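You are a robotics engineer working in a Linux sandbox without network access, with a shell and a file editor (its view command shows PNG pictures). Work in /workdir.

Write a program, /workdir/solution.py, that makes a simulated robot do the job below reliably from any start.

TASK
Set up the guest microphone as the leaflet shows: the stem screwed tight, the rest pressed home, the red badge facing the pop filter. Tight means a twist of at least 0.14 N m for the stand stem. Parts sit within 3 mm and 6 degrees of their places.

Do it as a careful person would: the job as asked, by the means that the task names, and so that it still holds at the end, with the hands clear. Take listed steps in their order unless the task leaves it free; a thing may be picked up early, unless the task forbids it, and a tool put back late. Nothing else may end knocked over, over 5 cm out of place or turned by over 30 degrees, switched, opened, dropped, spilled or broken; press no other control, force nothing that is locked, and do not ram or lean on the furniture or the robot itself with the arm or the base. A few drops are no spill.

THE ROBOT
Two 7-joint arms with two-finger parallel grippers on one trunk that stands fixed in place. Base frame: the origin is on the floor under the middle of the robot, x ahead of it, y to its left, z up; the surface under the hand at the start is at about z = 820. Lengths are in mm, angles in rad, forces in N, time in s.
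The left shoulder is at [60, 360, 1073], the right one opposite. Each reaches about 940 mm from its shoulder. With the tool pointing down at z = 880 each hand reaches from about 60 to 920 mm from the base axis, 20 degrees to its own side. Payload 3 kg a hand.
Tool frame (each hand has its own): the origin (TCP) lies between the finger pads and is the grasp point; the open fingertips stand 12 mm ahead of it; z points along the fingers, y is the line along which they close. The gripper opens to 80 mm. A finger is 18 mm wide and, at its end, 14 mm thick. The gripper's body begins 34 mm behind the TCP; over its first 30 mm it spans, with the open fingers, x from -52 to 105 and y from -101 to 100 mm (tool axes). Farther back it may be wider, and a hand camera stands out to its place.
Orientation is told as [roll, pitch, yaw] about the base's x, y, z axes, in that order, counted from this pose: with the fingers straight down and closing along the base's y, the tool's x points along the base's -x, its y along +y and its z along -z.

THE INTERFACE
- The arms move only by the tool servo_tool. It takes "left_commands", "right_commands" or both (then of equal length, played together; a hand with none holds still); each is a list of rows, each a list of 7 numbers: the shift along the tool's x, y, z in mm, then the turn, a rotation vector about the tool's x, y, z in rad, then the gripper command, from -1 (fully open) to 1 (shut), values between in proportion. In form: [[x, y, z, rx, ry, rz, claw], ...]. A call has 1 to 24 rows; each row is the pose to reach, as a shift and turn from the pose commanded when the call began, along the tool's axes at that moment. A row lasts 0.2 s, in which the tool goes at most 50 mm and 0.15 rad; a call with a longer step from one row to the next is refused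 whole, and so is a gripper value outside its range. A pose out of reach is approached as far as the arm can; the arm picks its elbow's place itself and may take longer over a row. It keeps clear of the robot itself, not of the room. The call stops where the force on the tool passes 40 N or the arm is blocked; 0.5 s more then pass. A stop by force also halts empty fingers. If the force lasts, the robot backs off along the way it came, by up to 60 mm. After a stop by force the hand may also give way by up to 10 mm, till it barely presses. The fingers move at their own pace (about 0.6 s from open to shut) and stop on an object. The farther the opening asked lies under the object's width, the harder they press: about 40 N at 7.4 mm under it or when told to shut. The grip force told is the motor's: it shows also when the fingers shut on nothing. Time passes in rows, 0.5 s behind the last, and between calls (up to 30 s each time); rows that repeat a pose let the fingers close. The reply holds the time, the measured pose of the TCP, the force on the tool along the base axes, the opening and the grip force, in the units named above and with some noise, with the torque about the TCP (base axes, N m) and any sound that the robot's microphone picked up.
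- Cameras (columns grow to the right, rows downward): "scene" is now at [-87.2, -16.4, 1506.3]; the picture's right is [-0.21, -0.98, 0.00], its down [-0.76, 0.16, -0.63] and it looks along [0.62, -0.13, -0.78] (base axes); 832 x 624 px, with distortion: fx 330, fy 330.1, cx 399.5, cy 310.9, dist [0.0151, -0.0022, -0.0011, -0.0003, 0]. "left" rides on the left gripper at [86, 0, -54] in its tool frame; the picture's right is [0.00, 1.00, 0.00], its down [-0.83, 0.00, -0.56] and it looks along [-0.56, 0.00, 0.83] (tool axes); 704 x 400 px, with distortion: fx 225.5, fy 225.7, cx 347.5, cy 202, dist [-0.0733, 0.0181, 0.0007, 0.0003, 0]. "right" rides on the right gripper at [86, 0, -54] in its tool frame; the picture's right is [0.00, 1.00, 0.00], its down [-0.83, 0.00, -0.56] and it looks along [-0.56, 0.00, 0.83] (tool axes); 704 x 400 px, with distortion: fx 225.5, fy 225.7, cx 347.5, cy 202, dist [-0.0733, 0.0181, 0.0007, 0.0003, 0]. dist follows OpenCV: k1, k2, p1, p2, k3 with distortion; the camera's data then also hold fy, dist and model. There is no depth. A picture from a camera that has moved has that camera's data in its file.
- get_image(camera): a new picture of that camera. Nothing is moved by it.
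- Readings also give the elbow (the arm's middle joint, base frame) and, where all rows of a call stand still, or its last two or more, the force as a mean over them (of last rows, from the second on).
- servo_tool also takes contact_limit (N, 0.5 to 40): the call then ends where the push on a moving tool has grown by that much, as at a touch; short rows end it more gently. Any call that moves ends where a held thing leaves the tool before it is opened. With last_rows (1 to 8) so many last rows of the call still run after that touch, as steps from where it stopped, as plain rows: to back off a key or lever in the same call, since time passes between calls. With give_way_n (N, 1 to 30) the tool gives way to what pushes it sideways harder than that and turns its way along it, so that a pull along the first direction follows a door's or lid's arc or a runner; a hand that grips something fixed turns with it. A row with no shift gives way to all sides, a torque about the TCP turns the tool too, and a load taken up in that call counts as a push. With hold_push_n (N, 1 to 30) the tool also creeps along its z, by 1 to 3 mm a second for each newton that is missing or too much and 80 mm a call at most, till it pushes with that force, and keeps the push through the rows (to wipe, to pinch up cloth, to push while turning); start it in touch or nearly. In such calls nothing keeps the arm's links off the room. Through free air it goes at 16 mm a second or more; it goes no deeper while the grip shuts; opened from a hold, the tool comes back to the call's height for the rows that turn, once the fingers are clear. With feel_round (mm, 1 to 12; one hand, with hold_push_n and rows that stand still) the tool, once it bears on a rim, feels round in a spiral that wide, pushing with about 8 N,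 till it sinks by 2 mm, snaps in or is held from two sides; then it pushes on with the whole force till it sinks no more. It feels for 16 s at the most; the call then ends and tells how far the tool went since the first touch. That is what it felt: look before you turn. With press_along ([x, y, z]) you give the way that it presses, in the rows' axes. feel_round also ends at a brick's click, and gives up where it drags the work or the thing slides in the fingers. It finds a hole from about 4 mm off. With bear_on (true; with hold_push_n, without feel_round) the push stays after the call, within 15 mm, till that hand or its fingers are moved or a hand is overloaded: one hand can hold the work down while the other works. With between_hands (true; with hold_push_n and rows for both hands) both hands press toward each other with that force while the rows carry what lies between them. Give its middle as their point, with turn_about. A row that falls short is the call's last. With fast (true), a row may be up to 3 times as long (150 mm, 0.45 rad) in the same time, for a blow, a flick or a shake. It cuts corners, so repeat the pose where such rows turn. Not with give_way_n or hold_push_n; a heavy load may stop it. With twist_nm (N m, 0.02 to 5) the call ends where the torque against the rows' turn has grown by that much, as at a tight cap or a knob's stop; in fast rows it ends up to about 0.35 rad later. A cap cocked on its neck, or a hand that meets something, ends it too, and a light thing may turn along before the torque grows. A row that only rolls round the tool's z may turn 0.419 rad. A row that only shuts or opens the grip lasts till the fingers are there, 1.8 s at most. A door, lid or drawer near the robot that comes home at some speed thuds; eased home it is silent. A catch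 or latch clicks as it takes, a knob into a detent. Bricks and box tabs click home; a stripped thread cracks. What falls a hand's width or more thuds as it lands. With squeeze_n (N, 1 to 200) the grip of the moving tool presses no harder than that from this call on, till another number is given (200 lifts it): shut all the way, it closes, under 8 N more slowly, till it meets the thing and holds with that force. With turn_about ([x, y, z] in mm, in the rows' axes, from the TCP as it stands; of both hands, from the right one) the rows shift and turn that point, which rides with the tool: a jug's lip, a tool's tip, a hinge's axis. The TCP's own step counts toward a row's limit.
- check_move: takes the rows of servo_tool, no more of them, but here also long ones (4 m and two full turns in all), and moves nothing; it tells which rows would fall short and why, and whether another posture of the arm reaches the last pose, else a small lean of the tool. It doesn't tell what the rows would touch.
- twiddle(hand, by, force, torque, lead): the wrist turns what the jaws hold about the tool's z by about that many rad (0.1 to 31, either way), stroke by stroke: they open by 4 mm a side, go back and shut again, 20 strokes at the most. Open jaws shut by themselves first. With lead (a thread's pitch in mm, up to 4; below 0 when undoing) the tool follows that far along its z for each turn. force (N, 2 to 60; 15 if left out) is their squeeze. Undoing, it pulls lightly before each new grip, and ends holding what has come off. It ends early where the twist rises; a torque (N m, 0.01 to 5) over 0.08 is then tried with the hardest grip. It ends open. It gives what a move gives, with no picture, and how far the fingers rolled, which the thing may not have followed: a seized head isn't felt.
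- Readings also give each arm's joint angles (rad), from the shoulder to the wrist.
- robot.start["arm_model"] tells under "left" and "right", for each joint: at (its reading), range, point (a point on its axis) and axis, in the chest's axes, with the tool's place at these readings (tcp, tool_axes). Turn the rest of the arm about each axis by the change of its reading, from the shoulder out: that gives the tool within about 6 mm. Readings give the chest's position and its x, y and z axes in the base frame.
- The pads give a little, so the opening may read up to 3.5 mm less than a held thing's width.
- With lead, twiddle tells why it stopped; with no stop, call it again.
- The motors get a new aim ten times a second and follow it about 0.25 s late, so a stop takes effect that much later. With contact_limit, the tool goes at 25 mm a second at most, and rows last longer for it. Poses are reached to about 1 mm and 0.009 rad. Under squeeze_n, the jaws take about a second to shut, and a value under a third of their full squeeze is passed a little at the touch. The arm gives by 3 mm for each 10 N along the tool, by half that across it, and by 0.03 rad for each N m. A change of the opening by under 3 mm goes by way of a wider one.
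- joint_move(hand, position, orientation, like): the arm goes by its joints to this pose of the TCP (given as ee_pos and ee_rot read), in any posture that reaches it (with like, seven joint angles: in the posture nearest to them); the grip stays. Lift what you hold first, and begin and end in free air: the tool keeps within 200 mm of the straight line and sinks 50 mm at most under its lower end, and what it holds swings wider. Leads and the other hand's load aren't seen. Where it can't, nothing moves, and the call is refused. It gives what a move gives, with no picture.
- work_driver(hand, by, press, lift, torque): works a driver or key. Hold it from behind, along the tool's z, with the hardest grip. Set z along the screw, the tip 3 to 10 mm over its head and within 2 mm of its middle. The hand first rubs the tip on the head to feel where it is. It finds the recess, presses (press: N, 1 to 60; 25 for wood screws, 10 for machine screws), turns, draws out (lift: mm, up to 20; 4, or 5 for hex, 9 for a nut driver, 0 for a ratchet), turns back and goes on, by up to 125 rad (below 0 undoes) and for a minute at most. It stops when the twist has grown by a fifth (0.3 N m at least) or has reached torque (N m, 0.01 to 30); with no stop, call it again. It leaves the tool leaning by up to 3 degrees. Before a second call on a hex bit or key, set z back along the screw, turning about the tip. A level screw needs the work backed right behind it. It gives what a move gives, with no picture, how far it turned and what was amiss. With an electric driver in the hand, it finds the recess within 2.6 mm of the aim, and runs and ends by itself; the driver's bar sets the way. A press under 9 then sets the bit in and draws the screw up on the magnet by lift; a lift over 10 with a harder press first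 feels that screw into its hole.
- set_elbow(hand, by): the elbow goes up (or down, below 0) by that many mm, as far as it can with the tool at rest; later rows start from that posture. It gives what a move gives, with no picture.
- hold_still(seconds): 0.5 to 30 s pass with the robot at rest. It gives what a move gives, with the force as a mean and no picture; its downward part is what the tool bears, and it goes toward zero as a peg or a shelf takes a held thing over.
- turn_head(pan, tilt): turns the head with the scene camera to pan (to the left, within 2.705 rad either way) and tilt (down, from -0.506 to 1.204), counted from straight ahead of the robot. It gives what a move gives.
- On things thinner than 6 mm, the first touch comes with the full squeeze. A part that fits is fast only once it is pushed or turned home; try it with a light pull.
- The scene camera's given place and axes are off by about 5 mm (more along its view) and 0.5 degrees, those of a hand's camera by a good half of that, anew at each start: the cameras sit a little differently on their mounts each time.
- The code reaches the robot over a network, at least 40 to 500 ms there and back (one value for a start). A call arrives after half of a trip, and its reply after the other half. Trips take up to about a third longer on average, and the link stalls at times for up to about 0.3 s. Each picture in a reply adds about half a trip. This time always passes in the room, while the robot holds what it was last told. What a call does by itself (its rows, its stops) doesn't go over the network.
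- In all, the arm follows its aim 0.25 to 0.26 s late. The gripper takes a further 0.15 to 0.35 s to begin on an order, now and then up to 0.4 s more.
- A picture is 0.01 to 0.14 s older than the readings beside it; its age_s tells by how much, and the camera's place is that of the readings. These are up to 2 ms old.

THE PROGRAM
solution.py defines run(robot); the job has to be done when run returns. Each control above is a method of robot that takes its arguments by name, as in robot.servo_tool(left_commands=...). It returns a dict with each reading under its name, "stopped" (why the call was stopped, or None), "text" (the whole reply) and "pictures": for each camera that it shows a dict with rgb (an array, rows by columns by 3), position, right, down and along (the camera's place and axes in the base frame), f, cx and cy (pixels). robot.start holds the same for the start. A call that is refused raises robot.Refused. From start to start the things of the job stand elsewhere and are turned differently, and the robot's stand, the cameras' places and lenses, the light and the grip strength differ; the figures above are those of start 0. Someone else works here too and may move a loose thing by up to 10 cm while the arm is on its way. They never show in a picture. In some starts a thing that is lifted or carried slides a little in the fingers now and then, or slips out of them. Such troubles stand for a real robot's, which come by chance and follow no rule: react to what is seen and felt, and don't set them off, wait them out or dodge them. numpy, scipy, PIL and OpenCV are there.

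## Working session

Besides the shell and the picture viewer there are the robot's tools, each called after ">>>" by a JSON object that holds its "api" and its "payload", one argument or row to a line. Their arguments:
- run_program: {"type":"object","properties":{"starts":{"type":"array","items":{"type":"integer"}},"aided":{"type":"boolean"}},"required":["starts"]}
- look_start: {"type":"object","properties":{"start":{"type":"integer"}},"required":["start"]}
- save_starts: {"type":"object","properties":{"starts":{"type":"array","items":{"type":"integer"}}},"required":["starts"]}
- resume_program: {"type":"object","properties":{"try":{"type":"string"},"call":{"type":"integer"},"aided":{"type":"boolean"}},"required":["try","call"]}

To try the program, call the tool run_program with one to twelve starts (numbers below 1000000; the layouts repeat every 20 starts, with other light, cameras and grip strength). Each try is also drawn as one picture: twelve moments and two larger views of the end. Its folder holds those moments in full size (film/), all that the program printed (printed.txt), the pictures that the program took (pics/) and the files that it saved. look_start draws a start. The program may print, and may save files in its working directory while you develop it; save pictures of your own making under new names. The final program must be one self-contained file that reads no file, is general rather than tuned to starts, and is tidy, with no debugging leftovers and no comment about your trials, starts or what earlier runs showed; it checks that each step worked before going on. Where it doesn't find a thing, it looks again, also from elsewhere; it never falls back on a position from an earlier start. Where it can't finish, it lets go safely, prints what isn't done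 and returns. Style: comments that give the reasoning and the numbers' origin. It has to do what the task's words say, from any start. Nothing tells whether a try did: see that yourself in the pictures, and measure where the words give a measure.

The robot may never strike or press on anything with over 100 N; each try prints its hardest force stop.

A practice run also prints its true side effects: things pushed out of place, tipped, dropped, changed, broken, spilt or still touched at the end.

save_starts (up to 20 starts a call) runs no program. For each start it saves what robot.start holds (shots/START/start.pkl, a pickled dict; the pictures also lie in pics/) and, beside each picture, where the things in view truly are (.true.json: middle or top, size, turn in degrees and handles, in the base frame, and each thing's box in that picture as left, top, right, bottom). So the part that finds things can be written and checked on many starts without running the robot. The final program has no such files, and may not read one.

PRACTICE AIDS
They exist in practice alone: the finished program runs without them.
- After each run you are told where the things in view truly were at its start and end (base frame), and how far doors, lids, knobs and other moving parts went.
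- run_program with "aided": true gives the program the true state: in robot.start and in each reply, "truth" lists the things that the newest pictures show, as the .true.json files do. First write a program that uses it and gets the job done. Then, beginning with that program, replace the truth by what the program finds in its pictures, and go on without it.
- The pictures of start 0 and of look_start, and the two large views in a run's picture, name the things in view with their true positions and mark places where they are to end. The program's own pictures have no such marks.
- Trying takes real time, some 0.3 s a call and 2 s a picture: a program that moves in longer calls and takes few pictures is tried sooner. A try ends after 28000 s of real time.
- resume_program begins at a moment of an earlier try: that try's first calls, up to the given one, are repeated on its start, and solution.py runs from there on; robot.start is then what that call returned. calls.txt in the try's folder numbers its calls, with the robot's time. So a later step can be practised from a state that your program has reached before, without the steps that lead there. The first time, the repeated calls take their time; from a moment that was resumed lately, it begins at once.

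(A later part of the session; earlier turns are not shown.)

```bash
cd /workdir && cat src/b_vision.py
```

```text
# ------------------------------------------------------------------------ seeing

# Colours as ranges of warmth, log(red / blue), and of log brightness, both counted from the
# table's wood in the same picture, which takes out the camera's cast and exposure.
COLOURS = {
    "wood": ((-0.13, 0.25), (-1.3, 0.6)),
    "dark": ((-0.9, -0.2), (-9, 0)),
    "black": ((-0.9, -0.1), (-9, -0.85)),
    "steel": ((-0.9, -0.12), (-0.9, 9)),
    "beige": ((-0.38, -0.06), (-0.75, 0.7)),
    "orange": ((0.45, 9), (-9, 9)),
}


def fingers(width):
    """Convex pieces of both fingers in the tool frame, a little oversize."""
    pad = box((-10.5, 10.5), (-0.5, 15), (-11, 13.5))
    shank = np.vstack([box((-10.5, 10.5), (3, 16), [-6]), box((-13, 13), (12, 34), [-40])])
    return [(piece + Y * width / 2) * (1, side, 1) for piece in (pad, shank) for side in (1, -1)]


def covers(hull, spots, margin):
    """Which spots lie inside a convex polygon that is grown by a margin."""
    side = np.roll(hull, -1, 0) - hull
    side /= np.linalg.norm(side, axis=1)[:, None] + 1e-12
    normal = np.c_[side[:, 1], -side[:, 0]]
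    return (spots @ normal.T - (hull * normal).sum(1) < margin).all(1)


def camera_pose(picture):
    axes = np.array([picture[axis] for axis in ("right", "down", "along")], float).T
    return Pose(picture["position"], rot(rotvec(axes)))


class View:
    """One picture. A hand camera's place is worked out from the tool's, which is read exactly."""

    def __init__(self, picture, arm=None, helped=None):
        self.lens, self.arm = picture, arm
        self.image = cv2.GaussianBlur(picture["rgb"].astype(np.float32), (0, 0), 0.7)
        self.open = np.zeros(self.image.shape[:2], np.uint8)    # pixels that show the room
        self.open[4:-4, 4:-4] = 1
        if arm:
            self.tool = arm.pose
            self.open[358:] = 0                                 # the gripper's body
            for hand in filter(None, (arm, helped)):            # its own fingers, and the other's
                for piece in fingers(hand.width):
                    corners = self.project(hand.pose(piece)).astype(np.int32)
                    cv2.fillConvexPoly(self.open, cv2.convexHull(corners), 0)
        log = np.log(self.image + 6)
        warmth, light = log[..., 0] - log[..., 2], log.mean(2)
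        # Wood is the commonest colour that is clearly warmer than the picture's greys.
        lit = warmth[light > 3.3]
        counts, bins = np.histogram(lit, 35, (0.25, 0.95))
        warmer = (bins[1:] - np.percentile(lit, 8) - 0.2).clip(0, 0.2)
        counts = np.convolve(counts, [1, 2, 3, 2, 1], "same") * warmer
        wood = np.abs(warmth - bins[counts.argmax()] - 0.01) < 0.06
        warmth, light = warmth - np.median(warmth[wood]), light - np.percentile(light[wood], 60)
        self.tone = np.dstack([warmth, light])
        self.masks = {name: ((w[0] < warmth) & (warmth < w[1]) & (b[0] < light) & (light < b[1])
                             ).astype(np.uint8) for name, (w, b) in COLOURS.items()}
        # About 0.75 on the badge and 0 on grey, beige, wood and orange.
        self.redness = log[..., 0] - 2 * log[..., 1] + log[..., 2]

    def since(self, before):
        """A copy that shows only what has come into view since a picture from the same place."""
        square = (self.camera @ Pose(Z * 300))(box((-200, 200), (-150, 150), [0]))
        corners = [view.project(square).astype(np.float32) for view in (before, self)]
        shift = cv2.getPerspectiveTransform(*corners)
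        change = np.abs(self.tone - cv2.warpPerspective(before.tone, shift, self.open.shape[::-1])).max(2)
        # Grain makes changes of up to 0.1. A shadow on wood is still wood.
        new = cv2.medianBlur((change > 0.2) & ~self.masks["wood"] & 1, 3)
        view = copy.copy(self)
        view.masks = {"new": new, "wood": self.masks["wood"]}
        view.image = cv2.GaussianBlur(np.dstack([new * np.float32(50)] * 3), (0, 0), 1)
        return view

    @property
    def camera(self):
        return self.tool @ self.arm.camera if self.arm else camera_pose(self.lens)

    def scale(self, point):
        """Pixels per mm at a point."""
        return self.lens["f"] / np.linalg.norm(point - self.camera.p)

    def flatten(self, points):
        """Base-frame points on the ideal image plane, one unit before the camera."""
        local = self.camera.inverse()(points)
        return local[..., :2] / np.maximum(local[..., 2:], 1.0)

    def project(self, points):
        k1, k2, p1, p2, k3 = self.lens["dist"]
        x, y = np.moveaxis(np.clip(self.flatten(points), -3, 3), -1, 0)
        r2 = x * x + y * y
        gain = 1 + r2 * (k1 + r2 * (k2 + r2 * k3))
        u = x * gain + 2 * p1 * x * y + p2 * (r2 + 2 * x * x)
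        v = y * gain + 2 * p2 * x * y + p1 * (r2 + 2 * y * y)
        return np.stack([u * self.lens["f"] + self.lens["cx"], v * self.lens["fy"] + self.lens["cy"]], -1)

    def pixels(self, points):
        """Row and column indices of points; those outside land on the closed border."""
        spot = np.rint(self.project(points)).astype(np.int32)
        rows, columns = self.open.shape
        return spot[..., 1].clip(0, rows - 1), spot[..., 0].clip(0, columns - 1)

    def hull(self, points):
        """Indices of the points on a convex piece's outline, in order, and their flat places."""
        flat = self.flatten(points)
        order = cv2.convexHull(flat.astype(np.float32) * 1000, returnPoints=False).ravel()
        return order, flat[order]

    def outline(self, part, others):
        """Points about 3 pixels apart on the visible outline of a part, with outward normals."""
        clouds = [part.pose(cloud) for cloud in part.pieces + part.details]
        hulls = [self.hull(cloud) for cloud in clouds]
        eye = self.camera.p
        front = [self.hull(other.pose(cloud))[1] for other in others for cloud in other.pieces
                 if other is not part and np.linalg.norm(other.pose(cloud.mean(0)) - eye)
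                 < np.linalg.norm(part.centre - eye)]
        points, normals, owners = [], [], []
        for k, (cloud, (order, _)) in enumerate(zip(clouds, hulls)):
            ring = cloud[np.r_[order, order[0]]]
            length = np.r_[0, np.linalg.norm(np.diff(self.project(ring), axis=0), axis=1).cumsum()]
            at = np.linspace(0, length[-1], int(np.clip(length[-1] / 3, 8, 200)), endpoint=False)
            here, ahead = (np.array([np.interp(at + d, length, c) for c in ring.T]).T for d in (0, 0.3))
            along = self.project(ahead) - self.project(here)
            along /= np.linalg.norm(along, axis=1)[:, None] + 1e-9
            own = [h for j, (_, h) in enumerate(hulls) if j != k and k < len(part.pieces)]
            seen, flat = self.open[self.pixels(here)] > 0, self.flatten(here)
            for hull in own + front:
                seen &= ~covers(hull, flat, 0.006)
            points.append(here[seen])
            normals.append(np.c_[along[:, 1], -along[:, 0]][seen])
            owners += [k] * seen.sum()
        return np.vstack(points), np.vstack(normals), np.array(owners, int)

    def edges(self, points, normals, reach):
        """Offset in pixels and weight of the clearest edge within reach along each normal."""
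        steps = np.arange(-reach - 1, reach + 1.1, 0.5)
        line = self.project(points)[:, None] + normals[:, None] * steps[:, None]
        profile = 0
        for aside in (-1.2, 0, 1.2):
            where = (line + aside * normals[:, None, ::-1] * (1, -1)).astype(np.float32)
            profile = profile + cv2.remap(self.image, where, None, cv2.INTER_LINEAR) / 3
        slope = np.linalg.norm(profile[:, 2:] - profile[:, :-2], axis=2)
        a, b, c, steps = slope[:, :-2], slope[:, 1:-1], slope[:, 2:], steps[2:-2]
        peaks = b * ((b >= a) & (b >= c))
        best = (peaks * np.exp(-(steps / reach) ** 2)).argmax(1)
        a, b, c, strength = (v[np.arange(len(best)), best] for v in (a, b, c, peaks))
        offset = steps[best] + 0.25 * (a - c) / np.minimum(a - 2 * b + c, -1e-6)
        # Grain and noise make slopes of up to about 2.5 grey levels a pixel.
        return offset.clip(-reach, reach), np.clip((strength - 2.5) / 6, 0, 1)


def support(part, views, others=()):
    """The share of a part's outline that lies on edges, as a geometric mean over its pieces."""
    tally = np.zeros((2, len(part.pieces + part.details)))
    for view in views:
        points, normals, owners = view.outline(part, others)
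        if len(points):
            allowed = max(1.3, 0.8 * view.scale(part.centre))      # the models are good to 0.8 mm
            offset, weight = view.edges(points, normals, round(2.3 * allowed))
            np.add.at(tally[0], owners, 1)
            np.add.at(tally[1], owners, np.sqrt(weight) * np.exp(-(offset / allowed) ** 2))
    seen, on_edge = tally
    if seen.sum() < 20:
        return 0.0
    return math.exp(np.average(np.log((on_edge + 0.5) / (seen + 2)), weights=np.sqrt(seen)))


def refine(slack, views, others=(), reaches=(12, 8, 5, 3, 2, 1), calibrate=False):
    """Draw the outlines of parts onto the edges in the pictures (robust Gauss-Newton).

    slack maps each part to how far it may be off: three shifts and three turns. reaches are the
    distances at which edges are sought, round by round. With calibrate, the places of the hand
    cameras on their tools are fitted as well.
    """
    arms = list(dict.fromkeys(view.arm for view in views)) if calibrate else []
    parts = list(slack)
    # The task gives the hand cameras' errors: about 3 mm and 0.3 degrees.
    stiffness = 1 / np.concatenate([slack[p] for p in parts] + [[3] * 3 + [0.006] * 3] * len(arms)) ** 2
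    moved = np.zeros(len(stiffness))
    for reach in reaches:
        rows, found = [np.zeros((0, len(moved)))], [np.zeros((0, 3))]
        for view in views:
            for k, part in enumerate(parts):
                points, normals, _ = view.outline(part, others)
                if not len(points):
                    continue
                span = round(np.clip(reach * view.scale(part.centre), 2, 20))
                offset, weight = view.edges(points, normals, span)
                pull = np.array([((view.project(points + 0.1 * axis) - view.project(points))
                                  * normals).sum(1) / 0.1 for axis in (X, Y, Z)]).T
                row = np.zeros((len(points), len(moved)))
                lever, axis = np.cross(points - part.centre, pull), part.pose.R[:, 2]
                row[:, 6 * k:6 * k + 6] = np.c_[pull, lever - part.lathed * np.outer(lever @ axis, axis)]
                if calibrate:
                    j, camera = 6 * (len(parts) + arms.index(view.arm)), view.camera
                    row[:, j:j + 6] = -np.c_[pull @ camera.R, np.cross(points - camera.p, pull) @ camera.R]
                rows.append(row)
                found.append(np.c_[offset, weight, 0 * offset + span])
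        rows, (offsets, weights, spans) = np.vstack(rows), np.vstack(found).T
        step = np.zeros(len(moved))
        for _ in range(4):
            trust = weights / (1 + ((offsets - rows @ step) / (0.3 * spans)) ** 2)
            step = np.linalg.solve((rows.T * trust) @ rows + np.diag(stiffness),
                                   rows.T @ (trust * offsets) - stiffness * moved)
        moved += step
        for part, change in zip(parts, step.reshape(-1, 6)):
            part.pose = part.pose.turned(change[3:], part.centre).shifted(change[:3])
        for arm, change in zip(arms, step.reshape(-1, 6)[len(parts):]):
            arm.camera = arm.camera @ Pose(change[:3], rot(change[3:]))


def presence(part, views):
    """The share of a part's body in the pictures that has the part's colours."""
    seen = coloured = 0
    for view, (colour, probes) in itertools.product(views, part.core):
        at = view.pixels(part.pose(probes))
        seen += int(view.open[at].sum())
        coloured += int((view.masks[colour][at] & view.open[at]).sum())
    return coloured / max(seen, 10)


def badge_angle(mic, views):
    """The badge's angle about the microphone's own axis, or None if no picture shows it.

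    The badge is a dot of 11 mm whose face lies 19.2 mm from the axis and 55 mm over the base.
    """
    angle, height = np.meshgrid(np.radians(np.arange(0, 360, 2)), np.arange(48, 63))
    outward = np.stack([np.cos(angle), np.sin(angle), 0 * angle], -1)
    points, pull = mic.pose(19.2 * outward + height[..., None] * Z), 0
    for view in views:
        facing = np.cos(angle - azimuth(mic.pose.inverse()(view.camera.p)))
        red = cv2.remap(view.redness, view.project(points).astype(np.float32), None, cv2.INTER_LINEAR)
        seen = (facing > 0.35) & (view.open[view.pixels(points)] > 0)
        if seen.any():
            weight = (red - np.median(red[seen]) - 0.15).clip(0, 0.2) / 0.2 * seen
            if weight.sum() > 15:       # the whole dot covers about 140 of these points
                pull += (weight * np.exp(1j * angle)).sum() * np.average(facing, weights=weight) ** 4
    return np.angle(pull) if pull else None


def shades(part, pose, spots, margin):
    """Which spots on the table lie under a part, or within a margin of that."""
    hulls = [cv2.convexHull(pose(cloud)[:, :2].astype(np.float32))[:, 0] for cloud in part.pieces]
    return np.any([covers(hull, spots, margin) for hull in hulls], 0)


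class Space:
    """What several pictures tell of each cell of a block of space over the table."""

    CELL = 4.0

    def __init__(self, views, low, high, height):
        self.origin = np.array([*low, TABLE])
        self.shape = tuple(self.index(np.array([*high, TABLE + height]) - self.origin))
        self.cells = self.origin + self.CELL * np.moveaxis(np.indices(self.shape, np.float32), 0, -1)
        seen = np.zeros(self.shape, np.uint8)
        votes = {name: np.zeros(self.shape, np.uint8) for name in views[0].masks}
        for view in views:
            at = view.pixels(self.cells)
            seen += view.open[at]
            for name, mask in view.masks.items():
                votes[name] += (mask & view.open)[at]
        # A cell inside a part has its colour in most pictures (other things may hide it in
        # some). A cell is empty if any picture shows the table's wood through it.
        self.share = {name: v / np.maximum(seen, min(2, len(views))).astype(np.float32)
                      for name, v in votes.items()}
        self.empty = votes["wood"] > 0

    def index(self, offsets):
        return np.rint(offsets / self.CELL).astype(np.int32)

    def mean(self, grid, places, probes):
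        """For each place, the mean of a grid at the probes round it."""
        cells = self.index(places - self.origin) + self.index(probes)[:, None]
        return grid.ravel()[np.ravel_multi_index(tuple(cells.T), self.shape, mode="clip")].mean(1)

    def bare(self, middle):
        """The least and the greatest x and y at which the table's wood shows about a point."""
        wood, (x, y) = self.empty[:, :, 0], (self.cells[:, 0, 0, 0], self.cells[0, :, 0, 1])
        strips = (x, wood[:, np.abs(y - middle[1]) < 120]), (y, wood[np.abs(x - middle[0]) < 120].T)
        return ([np.median(at[strip.argmax(0)]) for at, strip in strips],
                [np.median(at[::-1][strip[::-1].argmax(0)]) for at, strip in strips])

    def taken(self, others, margin):
        """The cells in or near known parts."""
        taken = np.zeros_like(self.empty)
        for other in others:
            close = np.linalg.norm(self.cells[:, :, 0, :2] - other.centre[:2], axis=2) < 120
            taken[close] |= other.distance(other.pose.inverse()(self.cells[close])) < margin
        return taken

    def search_fallen(self, part, others, count):
        """The best few poses, at any slant, in which a part fills what is new in the pictures."""
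        new, random = self.share["new"] * ~self.taken(others, 1), np.random.default_rng(0)
        new[:, :, 0] = 0
        shell = part.shell[:100]

        def score(places, turns):
            def mean(probes):
                offsets = (turns.as_matrix() @ probes.T).transpose(1, 0, 2)
                cells = self.index(offsets + (places - self.origin).T[..., None])
                return new.ravel()[np.ravel_multi_index(tuple(cells), self.shape, mode="clip")].mean(1)
            return mean(part.body - part.middle) - 0.5 * mean(shell - part.middle)

        # Random poses through the likeliest cells; the best climb uphill in ever smaller steps.
        weights = new.ravel().astype(float) ** 8 + 1e-12
        turns = Rotation.random(30000, random_state=0)
        places = (random.choice(self.cells.reshape(-1, 3), 30000, p=weights / weights.sum())
                  - turns.apply(random.choice(part.body, 30000) - part.middle))
        scores = score(places, turns)
        best = np.argsort(-scores)[:400]
        places, turns, scores = places[best], turns[best], scores[best]
        for step in np.geomspace(10, 1.5, 150):
            trial = (places + random.normal(0, step / 2, (400, 3)),
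                     turns * Rotation.from_rotvec(random.normal(0, step / 2, (400, 3)) / part.radii))
            found = score(*trial)
            better = found > scores
            if better.any():
                places[better], turns[better] = trial[0][better], trial[1][better]
                scores[better] = found[better]
        best = []
        for k in np.argsort(-scores):
            pose = Pose(places[k], turns[k].as_matrix()) @ Pose(-part.middle)
            if len(best) < count and all(math.dist(pose.p, other.p) > 12 for other in best):
                best.append(pose)
        return best

    def search(self, part, tilt, others, count):
        """The best few poses of a part resting at a tilt: its colours, with air round it."""
        taken = self.taken(others, 6)
        share = {colour: self.share[colour] * ~taken for colour, _ in part.core}
        turns = np.linspace(0, math.tau, 24, endpoint=False) if 0.1 < tilt < 3 else [0]
        spots = self.cells[:, :, 0].reshape(-1, 3)[::1 if len(turns) == 1 else 3]
        likely = np.exp(-((spots - spots.mean(0)) ** 2).sum(1) / 600 ** 2)     # the middle goes first
        tried = []
        for turn in turns:
            R = rot(Z * turn) @ rot(Y * tilt)
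            lift = -(part.cloud @ R[2]).min()
            places = spots - (R @ part.middle) * (1, 1, 0) + Z * lift
            scores = np.prod([self.mean(share[colour], places, probes @ R.T)
                              for colour, probes in part.core], 0) ** (1 / len(part.core)) * likely
            keep = np.argsort(-scores)[:4000]
            shell = part.shell @ R.T        # wood can only show low down and beside a part
            shell = shell[(np.abs(shell[:, 2] + lift - 25) < 25) & ~shades(part, Pose(R=R), shell[:, :2], 4)]
            scores = scores[keep] * self.mean(self.empty | taken, places[keep], shell[:150]) ** 2
            tried += [(scores[k], Pose(places[keep[k]], R)) for k in np.argsort(-scores)[:300]]
        best = []
        for _, pose in sorted(tried, key=by_score, reverse=True):
            if len(best) < count and all(math.dist(pose.p, other.p) > 15 for other in best):
                best.append(pose)
        # The colours do not always tell one end of a lying part from the other.
        flips = (0, math.pi) if len(turns) > 1 else [0]
        return [pose.turned(Z * flip, pose(part.middle)) for pose in best for flip in flips]
```

View /workdir/runs/042_start216/film.png

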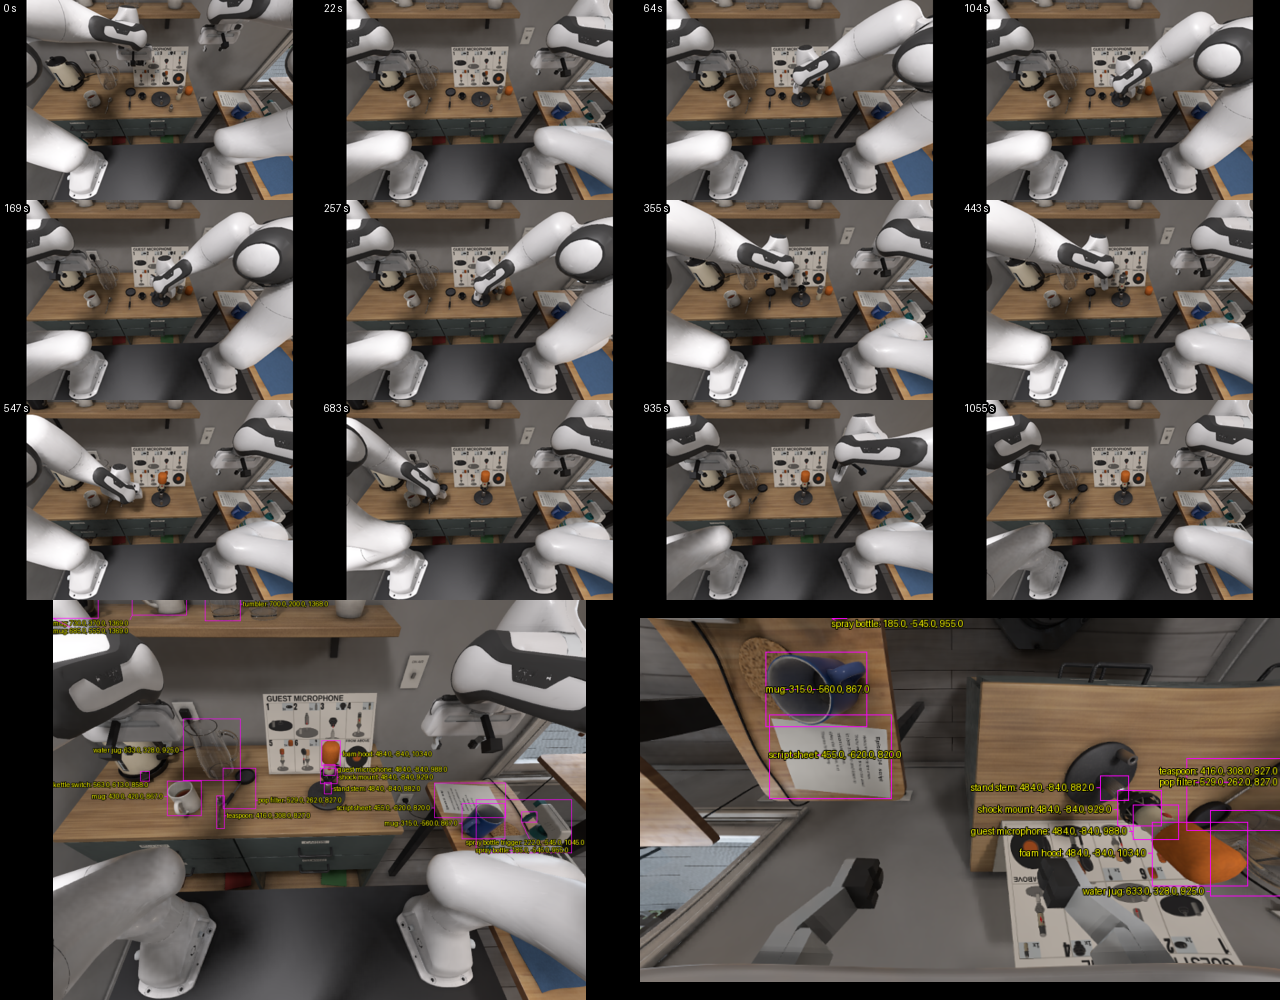

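```bash
cd /workdir && sed -n 1,356p runs/042_start216/calls.txt | awk '{printf "%s:%s:%s  ", $1,$2,$4} NR%8==0{print ""}'; echo; ls runs/042_start216/pics | wc -l; ls runs/042_start216/pics | head -20; cat dev/tail.py | head -150; cat dev/build.sh
```

```text
1:3.3:servo_tool  2:5.1:servo_tool  3:7.1:servo_tool  4:8.2:servo_tool  5:8.5:get_image  6:11.4:servo_tool  7:11.7:get_image  8:14.6:servo_tool  
9:14.9:get_image  10:18.4:servo_tool  11:18.7:get_image  12:22.3:servo_tool  13:24.8:servo_tool  14:25.1:get_image  15:28.0:servo_tool  16:28.3:get_image  
17:31.9:servo_tool  18:32.2:get_image  19:42.3:servo_tool  20:45.4:servo_tool  21:45.8:get_image  22:47.0:servo_tool  23:48.0:servo_tool  24:49.1:servo_tool  
25:53.0:servo_tool  26:53.4:get_image  27:54.6:servo_tool  28:55.7:servo_tool  29:56.7:servo_tool  30:58.7:servo_tool  31:59.8:servo_tool  32:60.1:get_image  
33:61.7:servo_tool  34:64.2:servo_tool  35:65.2:servo_tool  36:65.6:get_image  37:67.9:servo_tool  38:68.9:servo_tool  39:69.9:servo_tool  40:70.4:get_image  
41:71.7:servo_tool  42:73.6:servo_tool  43:77.3:servo_tool  44:79.7:servo_tool  45:81.6:servo_tool  46:84.2:servo_tool  47:84.5:get_image  48:85.7:servo_tool  
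49:86.8:servo_tool  50:87.8:servo_tool  51:103.7:twiddle  52:106.0:servo_tool  53:107.0:servo_tool  54:108.1:servo_tool  55:109.1:servo_tool  56:125.0:twiddle  
57:127.3:servo_tool  58:127.7:get_image  59:128.9:servo_tool  60:130.0:servo_tool  61:131.0:servo_tool  62:147.5:twiddle  63:149.8:servo_tool  64:150.8:servo_tool  
65:151.9:servo_tool  66:153.0:servo_tool  67:168.8:twiddle  68:171.2:servo_tool  69:171.6:get_image  70:172.8:servo_tool  71:173.9:servo_tool  72:174.9:servo_tool  
73:190.8:twiddle  74:193.2:servo_tool  75:194.3:servo_tool  76:195.3:servo_tool  77:196.4:servo_tool  78:212.3:twiddle  79:214.6:servo_tool  80:214.9:get_image  
81:216.2:servo_tool  82:232.3:twiddle  83:234.7:servo_tool  84:257.3:twiddle  85:258.6:servo_tool  86:259.9:servo_tool  87:261.6:servo_tool  88:261.9:get_image  
89:264.9:servo_tool  90:265.3:get_image  91:266.6:servo_tool  92:269.4:servo_tool  93:270.9:servo_tool  94:273.4:servo_tool  95:273.8:get_image  96:276.7:servo_tool  
97:277.0:get_image  98:280.6:servo_tool  99:280.9:get_image  100:284.3:servo_tool  101:286.9:servo_tool  102:287.2:get_image  103:290.1:servo_tool  104:290.4:get_image  
105:293.9:servo_tool  106:294.4:get_image  107:299.1:servo_tool  108:301.8:servo_tool  109:302.2:get_image  110:303.4:servo_tool  111:304.5:servo_tool  112:305.5:servo_tool  
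113:308.6:servo_tool  114:308.9:get_image  115:310.1:servo_tool  116:311.2:servo_tool  117:312.3:servo_tool  118:314.3:servo_tool  119:315.3:servo_tool  120:315.7:get_image  
121:317.5:servo_tool  122:319.1:servo_tool  123:319.5:get_image  124:321.5:servo_tool  125:322.6:servo_tool  126:323.6:servo_tool  127:324.0:get_image  128:325.3:servo_tool  
129:327.9:servo_tool  130:331.2:servo_tool  131:333.3:servo_tool  132:334.5:servo_tool  133:336.4:servo_tool  134:336.7:get_image  135:339.7:servo_tool  136:340.0:get_image  
137:341.3:servo_tool  138:344.2:servo_tool  139:345.2:servo_tool  140:347.8:servo_tool  141:348.1:get_image  142:351.1:servo_tool  143:351.4:get_image  144:354.9:servo_tool  
145:355.3:get_image  146:358.7:servo_tool  147:361.2:servo_tool  148:361.6:get_image  149:364.5:servo_tool  150:364.9:get_image  151:368.6:servo_tool  152:368.9:get_image  
153:374.2:servo_tool  154:374.5:get_image  155:378.6:servo_tool  156:379.0:get_image  157:381.0:servo_tool  158:382.4:servo_tool  159:382.8:get_image  160:384.0:servo_tool  
161:385.1:servo_tool  162:386.1:servo_tool  163:389.7:servo_tool  164:390.1:get_image  165:391.4:servo_tool  166:392.4:servo_tool  167:393.5:servo_tool  168:395.6:servo_tool  
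169:396.6:servo_tool  170:397.0:get_image  171:399.3:servo_tool  172:402.2:servo_tool  173:402.5:get_image  174:404.8:servo_tool  175:405.8:servo_tool  176:406.8:servo_tool  
177:407.1:get_image  178:408.5:servo_tool  179:409.5:servo_tool  180:410.5:servo_tool  181:414.0:servo_tool  182:417.2:servo_tool  183:419.1:servo_tool  184:420.4:servo_tool  
185:421.7:servo_tool  186:422.1:get_image  187:425.1:servo_tool  188:425.4:get_image  189:426.8:servo_tool  190:429.6:servo_tool  191:431.2:set_elbow  192:432.8:servo_tool  
193:435.3:servo_tool  194:435.6:get_image  195:438.6:servo_tool  196:438.9:get_image  197:442.6:servo_tool  198:442.9:get_image  199:446.4:servo_tool  200:448.9:servo_tool  
201:449.3:get_image  202:452.2:servo_tool  203:452.6:get_image  204:456.1:servo_tool  205:456.4:get_image  206:461.9:servo_tool  207:465.0:servo_tool  208:465.4:get_image  
209:466.6:servo_tool  210:470.0:servo_tool  211:470.4:get_image  212:471.7:servo_tool  213:472.7:servo_tool  214:475.1:servo_tool  215:476.1:servo_tool  216:476.5:get_image  
217:479.4:servo_tool  218:481.4:servo_tool  219:481.8:get_image  220:483.8:servo_tool  221:484.9:servo_tool  222:485.9:servo_tool  223:486.3:get_image  224:487.6:servo_tool  
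225:492.4:servo_tool  226:495.7:servo_tool  227:497.5:servo_tool  228:498.8:servo_tool  229:500.9:servo_tool  230:501.3:get_image  231:504.2:servo_tool  232:504.6:get_image  
233:505.9:servo_tool  234:508.7:servo_tool  235:510.2:servo_tool  236:512.8:servo_tool  237:513.1:get_image  238:516.0:servo_tool  239:516.3:get_image  240:519.8:servo_tool  
241:520.1:get_image  242:523.4:servo_tool  243:525.9:servo_tool  244:526.2:get_image  245:529.1:servo_tool  246:529.5:get_image  247:533.0:servo_tool  248:533.4:get_image  
249:537.9:servo_tool  250:541.0:servo_tool  251:545.9:servo_tool  252:547.3:servo_tool  253:547.7:get_image  254:552.7:servo_tool  255:554.2:servo_tool  256:555.8:servo_tool  
257:556.8:servo_tool  258:559.5:servo_tool  259:559.9:get_image  260:563.0:servo_tool  261:564.5:set_elbow  262:564.8:get_image  263:568.3:servo_tool  264:568.7:get_image  
265:572.2:servo_tool  266:574.6:servo_tool  267:575.0:get_image  268:578.0:servo_tool  269:578.4:get_image  270:582.0:servo_tool  271:582.3:get_image  272:596.9:servo_tool  
273:600.0:servo_tool  274:602.0:servo_tool  275:603.7:servo_tool  276:604.0:get_image  277:605.3:servo_tool  278:606.4:servo_tool  279:607.4:servo_tool  280:609.9:servo_tool  
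281:610.2:get_image  282:611.5:servo_tool  283:612.5:servo_tool  284:613.6:servo_tool  285:615.0:servo_tool  286:617.0:servo_tool  287:626.0:servo_tool  288:630.9:servo_tool  
289:633.4:servo_tool  290:647.1:servo_tool  291:667.3:servo_tool  292:669.0:servo_tool  293:679.5:servo_tool  294:682.7:servo_tool  295:684.2:servo_tool  296:685.8:servo_tool  
297:687.4:servo_tool  298:689.2:servo_tool  299:691.1:servo_tool  300:692.1:servo_tool  301:694.7:servo_tool  302:695.0:get_image  303:697.9:servo_tool  304:698.2:get_image  
305:699.7:servo_tool  306:703.0:servo_tool  307:704.5:servo_tool  308:704.8:get_image  309:708.2:servo_tool  310:710.7:servo_tool  311:711.0:get_image  312:714.3:servo_tool  
313:714.6:get_image  314:716.1:servo_tool  315:719.4:servo_tool  316:720.9:servo_tool  317:721.2:get_image  318:738.5:servo_tool  319:741.6:servo_tool  320:742.7:servo_tool  
321:745.2:servo_tool  322:745.5:get_image  323:748.5:servo_tool  324:750.1:set_elbow  325:750.5:get_image  326:754.0:servo_tool  327:754.3:get_image  328:757.6:servo_tool  
329:760.1:servo_tool  330:760.5:get_image  331:763.6:servo_tool  332:763.9:get_image  333:767.5:servo_tool  334:768.6:servo_tool  335:768.9:get_image  336:774.9:servo_tool  
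337:777.9:servo_tool  338:779.0:servo_tool  339:781.6:servo_tool  340:782.0:get_image  341:784.9:servo_tool  342:785.3:get_image  343:788.8:servo_tool  344:789.1:get_image  
345:792.5:servo_tool  346:794.9:servo_tool  347:795.2:get_image  348:798.3:servo_tool  349:798.6:get_image  350:802.2:servo_tool  351:803.2:servo_tool  352:803.6:get_image  
353:809.1:servo_tool  354:812.2:servo_tool  355:813.3:servo_tool  356:816.0:servo_tool  
274
000_left.json
000_left.png
000_right.json
000_right.png
000_scene.json
000_scene.png
006_scene.json
006_scene.png
008_left.json
008_left.png
011_left.json
011_left.png
013_left.json
013_left.png
017_right.json
017_right.png
020_right.json
020_right.png
022_right.json
022_right.png


# ================= development hooks (not in the final file) =================
import pickle, traceback, time as _time
np.set_printoptions(precision=1, suppress=True, linewidth=220)
_LOG=[]; _T={}; _OUT=open('trace.txt','w'); _ALL=open('all.txt','w'); _NOW=[0.0]; _STACK=[]
_N={'foot':'microphone foot','stem':'stand stem','shock mount':'shock mount','microphone':'guest microphone','foam hood':'foam hood','pop filter':'pop filter'}
def _p(*a): print('%6.1f'%_NOW[0],' '*len(_STACK),*a,file=_OUT); _OUT.flush()
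def _true(part):
    t=_T.get(_N[part.name]); return 'T[%.0f %.0f %.0f] y%.0f t%.0f'%(*t['centre'],t['yaw'],t['tilt']) if t else ''
class _Robot:
    def __init__(s,r): s._r=r; s.n=0
    def __getattr__(s,k):
        f=getattr(s._r,k)
        if k in('start','Refused'): return f
        def g(**kw):
            r=f(**kw); s.n+=1; _NOW[0]=r.get('time',_NOW[0])
            for t in r.get('truth',[]): _T[t['name']]=t
            if k!='get_image':
                t=r['text'].split('\n'); ex=' '.join(l for l in t if not l.startswith(('left_','right_','chest','head','time','stops so far')) and 'joints allow' not in l and 'hardest' not in l)
                a='left' if 'left_commands' in kw or kw.get('hand')=='left' else 'right'
                o=' '.join('%s=%s'%(q[:7],v) for q,v in kw.items() if not q.endswith('commands') and q not in('hand','press_along','force','torque','lead'))
                ex=ex.replace('the force on the tool changed by as much as was asked; the commanded pose now lies on the row\'s line, as far along as the tool got','touch')
                J=np.array(r[a+'_joint angles']); print('%6.1f #%d'%(_NOW[0],s.n),k,a,o,r[a+'_ee_pos'],np.round(np.degrees(r[a+'_ee_rot'])),J,r[a+'_elbow'],r[a+'_grip_width'],r[a+'_gripper_force'],r[a+'_ft_force'],ex,file=_ALL,flush=True)
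                if ex.strip() or k!='servo_tool': _p('#%d'%s.n,k[:7],a[0],o,r.get(a+'_ee_pos'),'y%.0f'%math.degrees(r[a+'_ee_rot'][2]),'w',r.get(a+'_grip_width'),'|',ex[:200])
            return r
        return g
def _wrap(cls,name,after=None):
    f=getattr(cls,name)
    def g(self,*a,**k):
        _STACK.append(name); t0=_time.process_time()
        try: r=f(self,*a,**k)
        finally: _STACK.pop()
        _p(name,*[getattr(x,'name','') for x in a],'#%d L%d'%(_JOB[0].robot.n,len(_LOG)-1),after(self,r,*a) if after else '')
        return r
    setattr(cls,name,g)
_JOB=[None]; _init=Job.__init__
def _i(self,robot): _init(self,robot); _JOB[0]=self
Job.__init__=_i
def _part(p):
    if not p.pose: return p.name+' NONE '+_true(p)
    return '%s at %s tilt %.1f spin %.1f %s'%(p.name,p.centre,math.degrees(p.pose.tilt),math.degrees(azimuth(p.pose.R[:,0])),_true(p))
def _off(j,p): o=j.bench.offset(p); return 'off %s tilt %.1f spin %.1f '%(o.p,math.degrees(o.tilt),math.degrees(azimuth(o.R[:,0])))
_look=Arm.look
def _l(self,helped=None):
    v=_look(self,helped); j=_JOB[0]; pic={k:x for k,x in v.lens.items() if k!='rgb'}; pic['png']=cv2.imencode('.png',v.lens['rgb'])[1]
    _LOG.append(dict(tag=' '.join(_STACK[-2:]),cam=self.name,pic=pic,p=self.pose.p,R=self.pose.R,width=self.width,truth=dict(_T),t=_NOW[0],camera=(self.camera.p,self.camera.R),
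        parts=[p.pose and (p.pose.p,p.pose.R) for p in j.bench.parts],home=len(j.bench.home),helped=helped and (helped.pose.p,helped.pose.R,helped.width)))
    return v
Arm.look=_l
_wrap(Job,'survey',lambda j,r,*a:'edges %.0f %.0f cams %s %s\n'%(j.bench.low[0]-j.foot.pose.p[0],j.bench.high[0]-j.foot.pose.p[0],j.left.camera.p,j.right.camera.p)+'\n'.join('          '+_part(p) for p in j.bench.parts if p not in j.bench.home))
_wrap(Job,'track',lambda j,r,p,v:_part(p)+' sup %.2f pres %.2f'%(support(p,v[-1:],j.bench.known),presence(p,v[-1:])))
_wrap(Job,'pick',lambda j,R,p:(lambda r:'%s %s yaw %.0f pitch %.0f w %.1f g %.0f clear %.0f'%(R[1] or 'MAKESHIFT',r.name,math.degrees(azimuth(-r.pose.R[:,0])),math.degrees(pitch(r.grasp)),r.width,r.squeeze,j.bench.clearance(r,r.pose,loaded=False)))(R[0]))
_wrap(Job,'measure_held',lambda j,r,a:_off(j,a.part)+'in hand %s '%a.grasp(Z*a.part.grip)+_part(a.part)+(' sup %.2f'%support(a.part,r,j.bench.known) if r else ' UNSEEN'))
_wrap(Job,'lower',lambda j,r,a:_off(j,a.part)+_true(a.part))
_wrap(Job,'press_home',lambda j,r,a:str(r)+' '+_off(j,a.part)+_true(a.part))
_wrap(Job,'start_thread',lambda j,r,a,f:_off(j,a.part)+_true(a.part))
_wrap(Job,'put_down',lambda j,r,a:str(a.pose.p))
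_wrap(Job,'inspect',lambda j,r,p:str(r)+' '+_off(j,p)+_true(p)+' foot '+_true(j.foot))
for _n in('carry','screw','let_go'): _wrap(Job,_n)
_tr=Trouble.__init__
def _t(self,*a): Exception.__init__(self,*a); _p('TROUBLE',*a,'|',' ; '.join(p.name+' '+_true(p) for p in _JOB[0].bench.parts if p.name in a[0]))
Trouble.__init__=_t
_run=run
def run(robot):
    try: _run(_Robot(robot))
    except SystemError: print('dev stop')
    except Exception: print(traceback.format_exc()[-700:])
    finally: pickle.dump(_LOG,open('log.pkl','wb'))
# own drops, to practise the recovery
import os as _os
_DROP={}
if _os.path.exists('/workdir/dev/drop.txt'):
    _rg=np.random.default_rng()
    for _n in open('/workdir/dev/drop.txt').read().split('\n'):
        if _n.strip(): _n,_a,_b=_n.split(','); _DROP.setdefault(_n,[]).append(_rg.uniform(float(_a),float(_b)))
_mv=Arm.move
def _m(self,goal,*a,**k):
    j=_JOB[0]; part=self.part
    if part and _DROP.get(part.name) and 'carry' in _STACK:
        aim=j.bench.seat(part).p[:2]; want=min(_DROP[part.name][0],0.8*math.dist((j.origin@self.grasp)(Z*part.grip)[:2],aim))
        for pose in self.path(self.pose.p,goal,4):
            if math.dist((pose@self.grasp)(Z*part.grip)[:2],aim)<=want+2:
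                _DROP[part.name].pop(0); _mv(self,pose); _p('INJECT',part.name,'%.0f'%want,_true(part))
                self.part=None; self.claw=1-(part.width+5)/40; self.servo([self.pose]*4); self.claw=1.0; self.part=part; self.servo([self.pose]); break
    return _mv(self,goal,*a,**k)
Arm.move=_m
_sv=Job.survey
def _s(self,attempt):
    if attempt>=2 and _os.path.exists('/workdir/dev/drop.txt'): raise SystemError('dev stop')
    return _sv(self,attempt)
Job.survey=_s

# resuming: the start lacks pictures, and some parts may be home
if _os.path.exists('/workdir/dev/home.txt'):
    _H=int(open('/workdir/dev/home.txt').read()); _i0=Job.__init__
    def _i2(self,robot):
        st=dict(robot.start); st['pictures']={}
        for n in('left','right'): r=robot.get_image(camera=n); st['pictures'][n]=r['pictures'][n]; st.update({k:v for k,v in r.items() if k!='pictures'})
        robot.start=st; _i0(self,robot); self.bench.home=self.bench.parts[1:1+_H]
    Job.__init__=_i2
    _f0=Job.fit; Job.fit=lambda self,p:_f0(self,p)
    _sv2=Job.survey; _cur=[0]
    def _w(self):
        full=self.bench.parts
        class L(list):
            def __getitem__(s,k):
                if k==slice(1,None) and not _cur[0]: _cur[0]=1; return list(s)[1+_H:]
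                return list.__getitem__(s,k)
        self.bench.parts=L(full); _w0(self)
    _w0=Job.work; Job.work=_w
# force a makeshift grasp once for the parts named in dev/force.txt
if _os.path.exists('/workdir/dev/force.txt'):
    _F=set(open('/workdir/dev/force.txt').read().strip().split(',')); _pg=Job.proper_grasps; _pd=Job.put_down
    Job.proper_grasps=lambda self,p:[] if p.name in _F else _pg(self,p)
    def _pd2(self,arm,**k): n=arm.part.name; _pd(self,arm,**k); _F.discard(n)
    Job.put_down=_pd2
cd /workdir; cat src/*.py > dev/final.py; cp dev/final.py solution.py; [ "$1" = final ] || cat dev/tail.py >> solution.py; python3 -c "import solution" && wc -l solution.py; rm -rf __pycache__
```

View /workdir/runs/042_start216/film/09_683s.png

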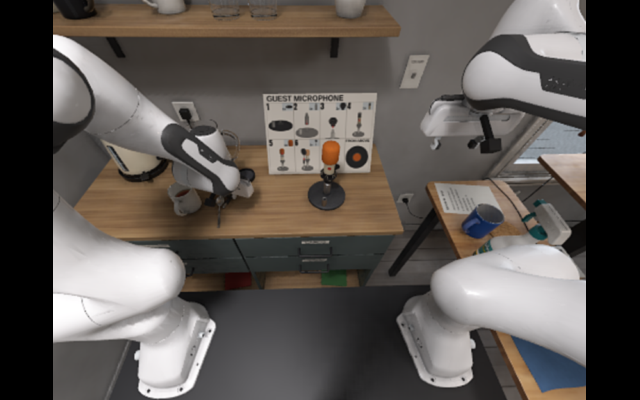

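```bash
cd /workdir && ls dev/drop.txt dev/home.txt dev/force.txt 2>&1; sh dev/build.sh
```

```text
ls: cannot access 'dev/drop.txt': No such file or directory
ls: cannot access 'dev/home.txt': No such file or directory
ls: cannot access 'dev/force.txt': No such file or directory
1536 solution.py
```

>>> {"api": "run_program", "payload": {
  "starts": [216],
  "aided": true
}}

```text
start 216: the program ran to its end; ended at 748 s after 360 calls; force stops 0; side effects: none; picture: runs/043_start216/film.png
truly, at the start (base frame, mm): guest microphone middle [474.0, -197.0, 884.0], turned -165.0 degrees; stand stem middle [366.0, -127.0, 855.0], turned 56.0 degrees; shock mount middle [480.0, 75.0, 845.0], turned -85.0 degrees; foam hood middle [530.0, -286.0, 851.0], turned 25.0 degrees; pop filter middle [481.0, 168.0, 827.0], turned -88.0 degrees; on air switch middle [808.0, -415.0, 1120.0], turned to -0.0 degrees (shut 0.0, open 24.0); leaflet middle [699.0, -65.0, 953.0], turned -90.0 degrees; water jug middle [630.0, 330.0, 925.0], turned -90.0 degrees; microphone foot middle [470.0, -65.0, 845.0], turned -90.0 degrees; tumbler middle [700.0, 100.0, 1368.0], turned -90.0 degrees; tumbler middle [700.0, 200.0, 1368.0], turned -90.0 degrees; succulent middle [710.0, -130.0, 1374.0], turned -90.0 degrees; teaspoon middle [420.0, 320.0, 827.0], turned -5.0 degrees; mug middle [430.0, 420.0, 867.0], turned 180.0 degrees; spray bottle trigger middle [222.0, -545.0, 1045.0], turned to -0.0 degrees (shut 0.0, open 20.0); cards drawer middle [463.0, -36.0, 691.0], slid to 0.0 (shut 0.0, open 300.0)
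truly, at the end (base frame, mm): guest microphone middle [469.0, -65.0, 988.0], turned -91.0 degrees; stand stem middle [469.0, -65.0, 882.0], turned 124.0 degrees; shock mount middle [469.0, -65.0, 929.0], turned -95.0 degrees; foam hood middle [469.0, -65.0, 1034.0], turned 15.0 degrees; pop filter middle [413.0, -65.0, 954.0], turned -90.0 degrees; spray bottle trigger middle [222.0, -545.0, 1045.0], turned to -0.0 degrees (shut 0.0, open 20.0); mug middle [430.0, 420.0, 867.0], turned 180.0 degrees; teaspoon middle [420.0, 320.0, 827.0], turned -5.0 degrees; spray bottle middle [185.0, -545.0, 955.0], turned -180.0 degrees; water jug middle [630.0, 330.0, 925.0], turned -90.0 degrees; mug middle [315.0, -560.0, 867.0], turned 110.0 degrees; script sheet middle [455.0, -620.0, 820.0], its own corners [[369.0, -715.0, 820.0], [516.0, -733.0, 821.0], [541.0, -525.0, 820.0], [394.0, -507.0, 820.0]], 100% lying open; kettle switch middle [563.0, 613.0, 858.0], turned to 0.0 degrees (shut 0.0, open 14.0); mug middle [730.0, 370.0, 1369.0], turned 140.0 degrees; mug middle [685.0, 555.0, 1369.0], turned -110.0 degrees; tumbler middle [700.0, 200.0, 1368.0], turned -90.0 degrees
truly, parts that move: on air switch turns from 0 (shut) to 24 (open) degrees: -0 at the start, -0 to -0 on the way, -0 at the end; spray bottle trigger turns from 0 (shut) to 20 (open) degrees: -0 at the start, -0 to -0 on the way, -0 at the end; cards drawer slides from 0 (shut) to 300 (open) mm: 0 at the start, 0 to 0 on the way, 0 at the end; kettle switch turns from 0 (shut) to 14 (open) degrees: 0 at the start, 0 to 0 on the way, 0 at the end; kettle lid turns from 0 (shut) to 82 (open) degrees: -0 at the start, -0 to -0 on the way, -0 at the end; cleaning drawer slides from 0 (shut) to 300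 (open) mm: 0 at the start, 0 to 0 on the way, 0 at the end; stationery drawer slides from 0 (shut) to 300 (open) mm: 0 at the start, 0 to 0 on the way, 0 at the end
Trying again: the microphone has slid in the fingers.
Trying again: the microphone has slid in the fingers.
The microphone is set up.
```

```bash
cd /workdir && md5sum solution.py dev/final.py && ls runs | tail -3 && ls runs/042_start216/pics | sed -n 130,200p | tr '\n' ' ' && head -5 runs/042_start216/calls.txt && cat runs/043_start216/trace.txt | cut -c1-220 | grep -n -i "trouble\|pick\|inspect"
```

```text
1ab4e2a9c9ec29c07553c0c9d54c3ddd  solution.py
b2ba38e4bda65d1c40404a71d691292f  dev/final.py
042_start218
042_start219
043_start216
275_left.png 278_right.json 278_right.png 280_right.json 280_right.png 282_right.json 282_right.png 288_left.json 288_left.png 294_left.json 294_left.png 297_left.json 297_left.png 299_left.json 299_left.png 302_right.json 302_right.png 305_right.json 305_right.png 307_right.json 307_right.png 312_left.json 312_left.png 318_left.json 318_left.png 341_left.json 341_left.png 343_left.json 343_left.png 347_left.json 347_left.png 350_right.json 350_right.png 352_right.json 352_right.png 357_right.json 357_right.png 362_left.json 362_left.png 365_left.json 365_left.png 367_left.json 367_left.png 371_right.json 371_right.png 373_right.json 373_right.png 376_right.json 376_right.png 381_left.json 381_left.png 383_left.json 383_left.png 385_left.json 385_left.png 388_right.json 388_right.png 391_right.json 391_right.png 394_right.json 394_right.png 399_left.json 399_left.png 402_left.json 402_left.png 404_left.json 404_left.png 407_right.json 407_right.png 409_right.json 409_right.png 1 3.3 s servo_tool
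2 5.1 s servo_tool
3 7.1 s servo_tool
4 8.2 s servo_tool
5 8.5 s get_image
10:  56.3  pick stem #30 L7 True right yaw -0 pitch 90 w 25.0 g 21 clear 22
28: 264.2  inspect stem #85 L16 True off [ 0.  -0.   0.9] tilt 0.0 spin 0.3 T[469 -65 882] y124 t0 foot T[469 -65 845] y-90 t0
37: 313.3  pick shock mount #112 L24 True right yaw 12 pitch 90 w 56.9 g 21 clear 23
45: 337.4  inspect shock mount #129 L29 True off [ 0.  -0.   0.8] tilt 0.0 spin 170.5 T[469 -65 929] y-95 t0 foot T[469 -65 845] y-90 t0
55: 394.1  pick microphone #161 L39 True right yaw -44 pitch 90 w 35.4 g 21 clear 23
56: 395.2    TROUBLE the microphone has slid in the fingers | microphone T[474 -198 884] y-169 t1
69: 461.8  pick microphone #199 L50 True right yaw -42 pitch 90 w 35.4 g 21 clear 28
70: 463.6    TROUBLE the microphone has slid in the fingers | microphone T[474 -197 884] y-167 t1
82: 529.4  pick microphone #238 L61 True right yaw -46 pitch 90 w 35.6 g 21 clear 23
90: 558.0  inspect microphone #257 L66 True off [ 0.  -0.   0.2] tilt 0.0 spin -0.1 T[469 -66 988] y-91 t0 foot T[469 -65 845] y-90 t0
98: 610.8  pick foam hood #286 L74 True right yaw 0 pitch 90 w 54.4 g 21 clear 44
106: 640.5  inspect foam hood #304 L79 True off [-0.  -0.   0.2] tilt 0.0 spin 170.6 T[469 -65 1034] y15 t0 foot T[469 -65 845] y-90 t0
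112: 696.0  pick pop filter #334 L87 True left yaw -178 pitch 0 w 12.6 g 21 clear 48
121: 742.8  inspect pop filter #358 L94 True off [-0.   0.   0.1] tilt 0.0 spin -180.0 T[413 -65 954] y-90 t0 foot T[469 -65 845] y-90 t0
```

```bash
cd /workdir && cat > solution.py <<'EOF'
import numpy as np
def run(robot):
    print(robot.start["text"])
    for t in robot.start.get("truth", []): print(t["name"], t["centre"], t.get("yaw"), t.get("tilt"))
    for c in ("scene","left"):
        r=robot.get_image(camera=c)
        for t in r.get("truth", []):
            if t["name"] in ("pop filter","water jug","teaspoon","microphone foot","mug"): print(c,t["name"], t["centre"], t.get("yaw"), t.get("tilt"))
EOF
```

```text
(no output)
```

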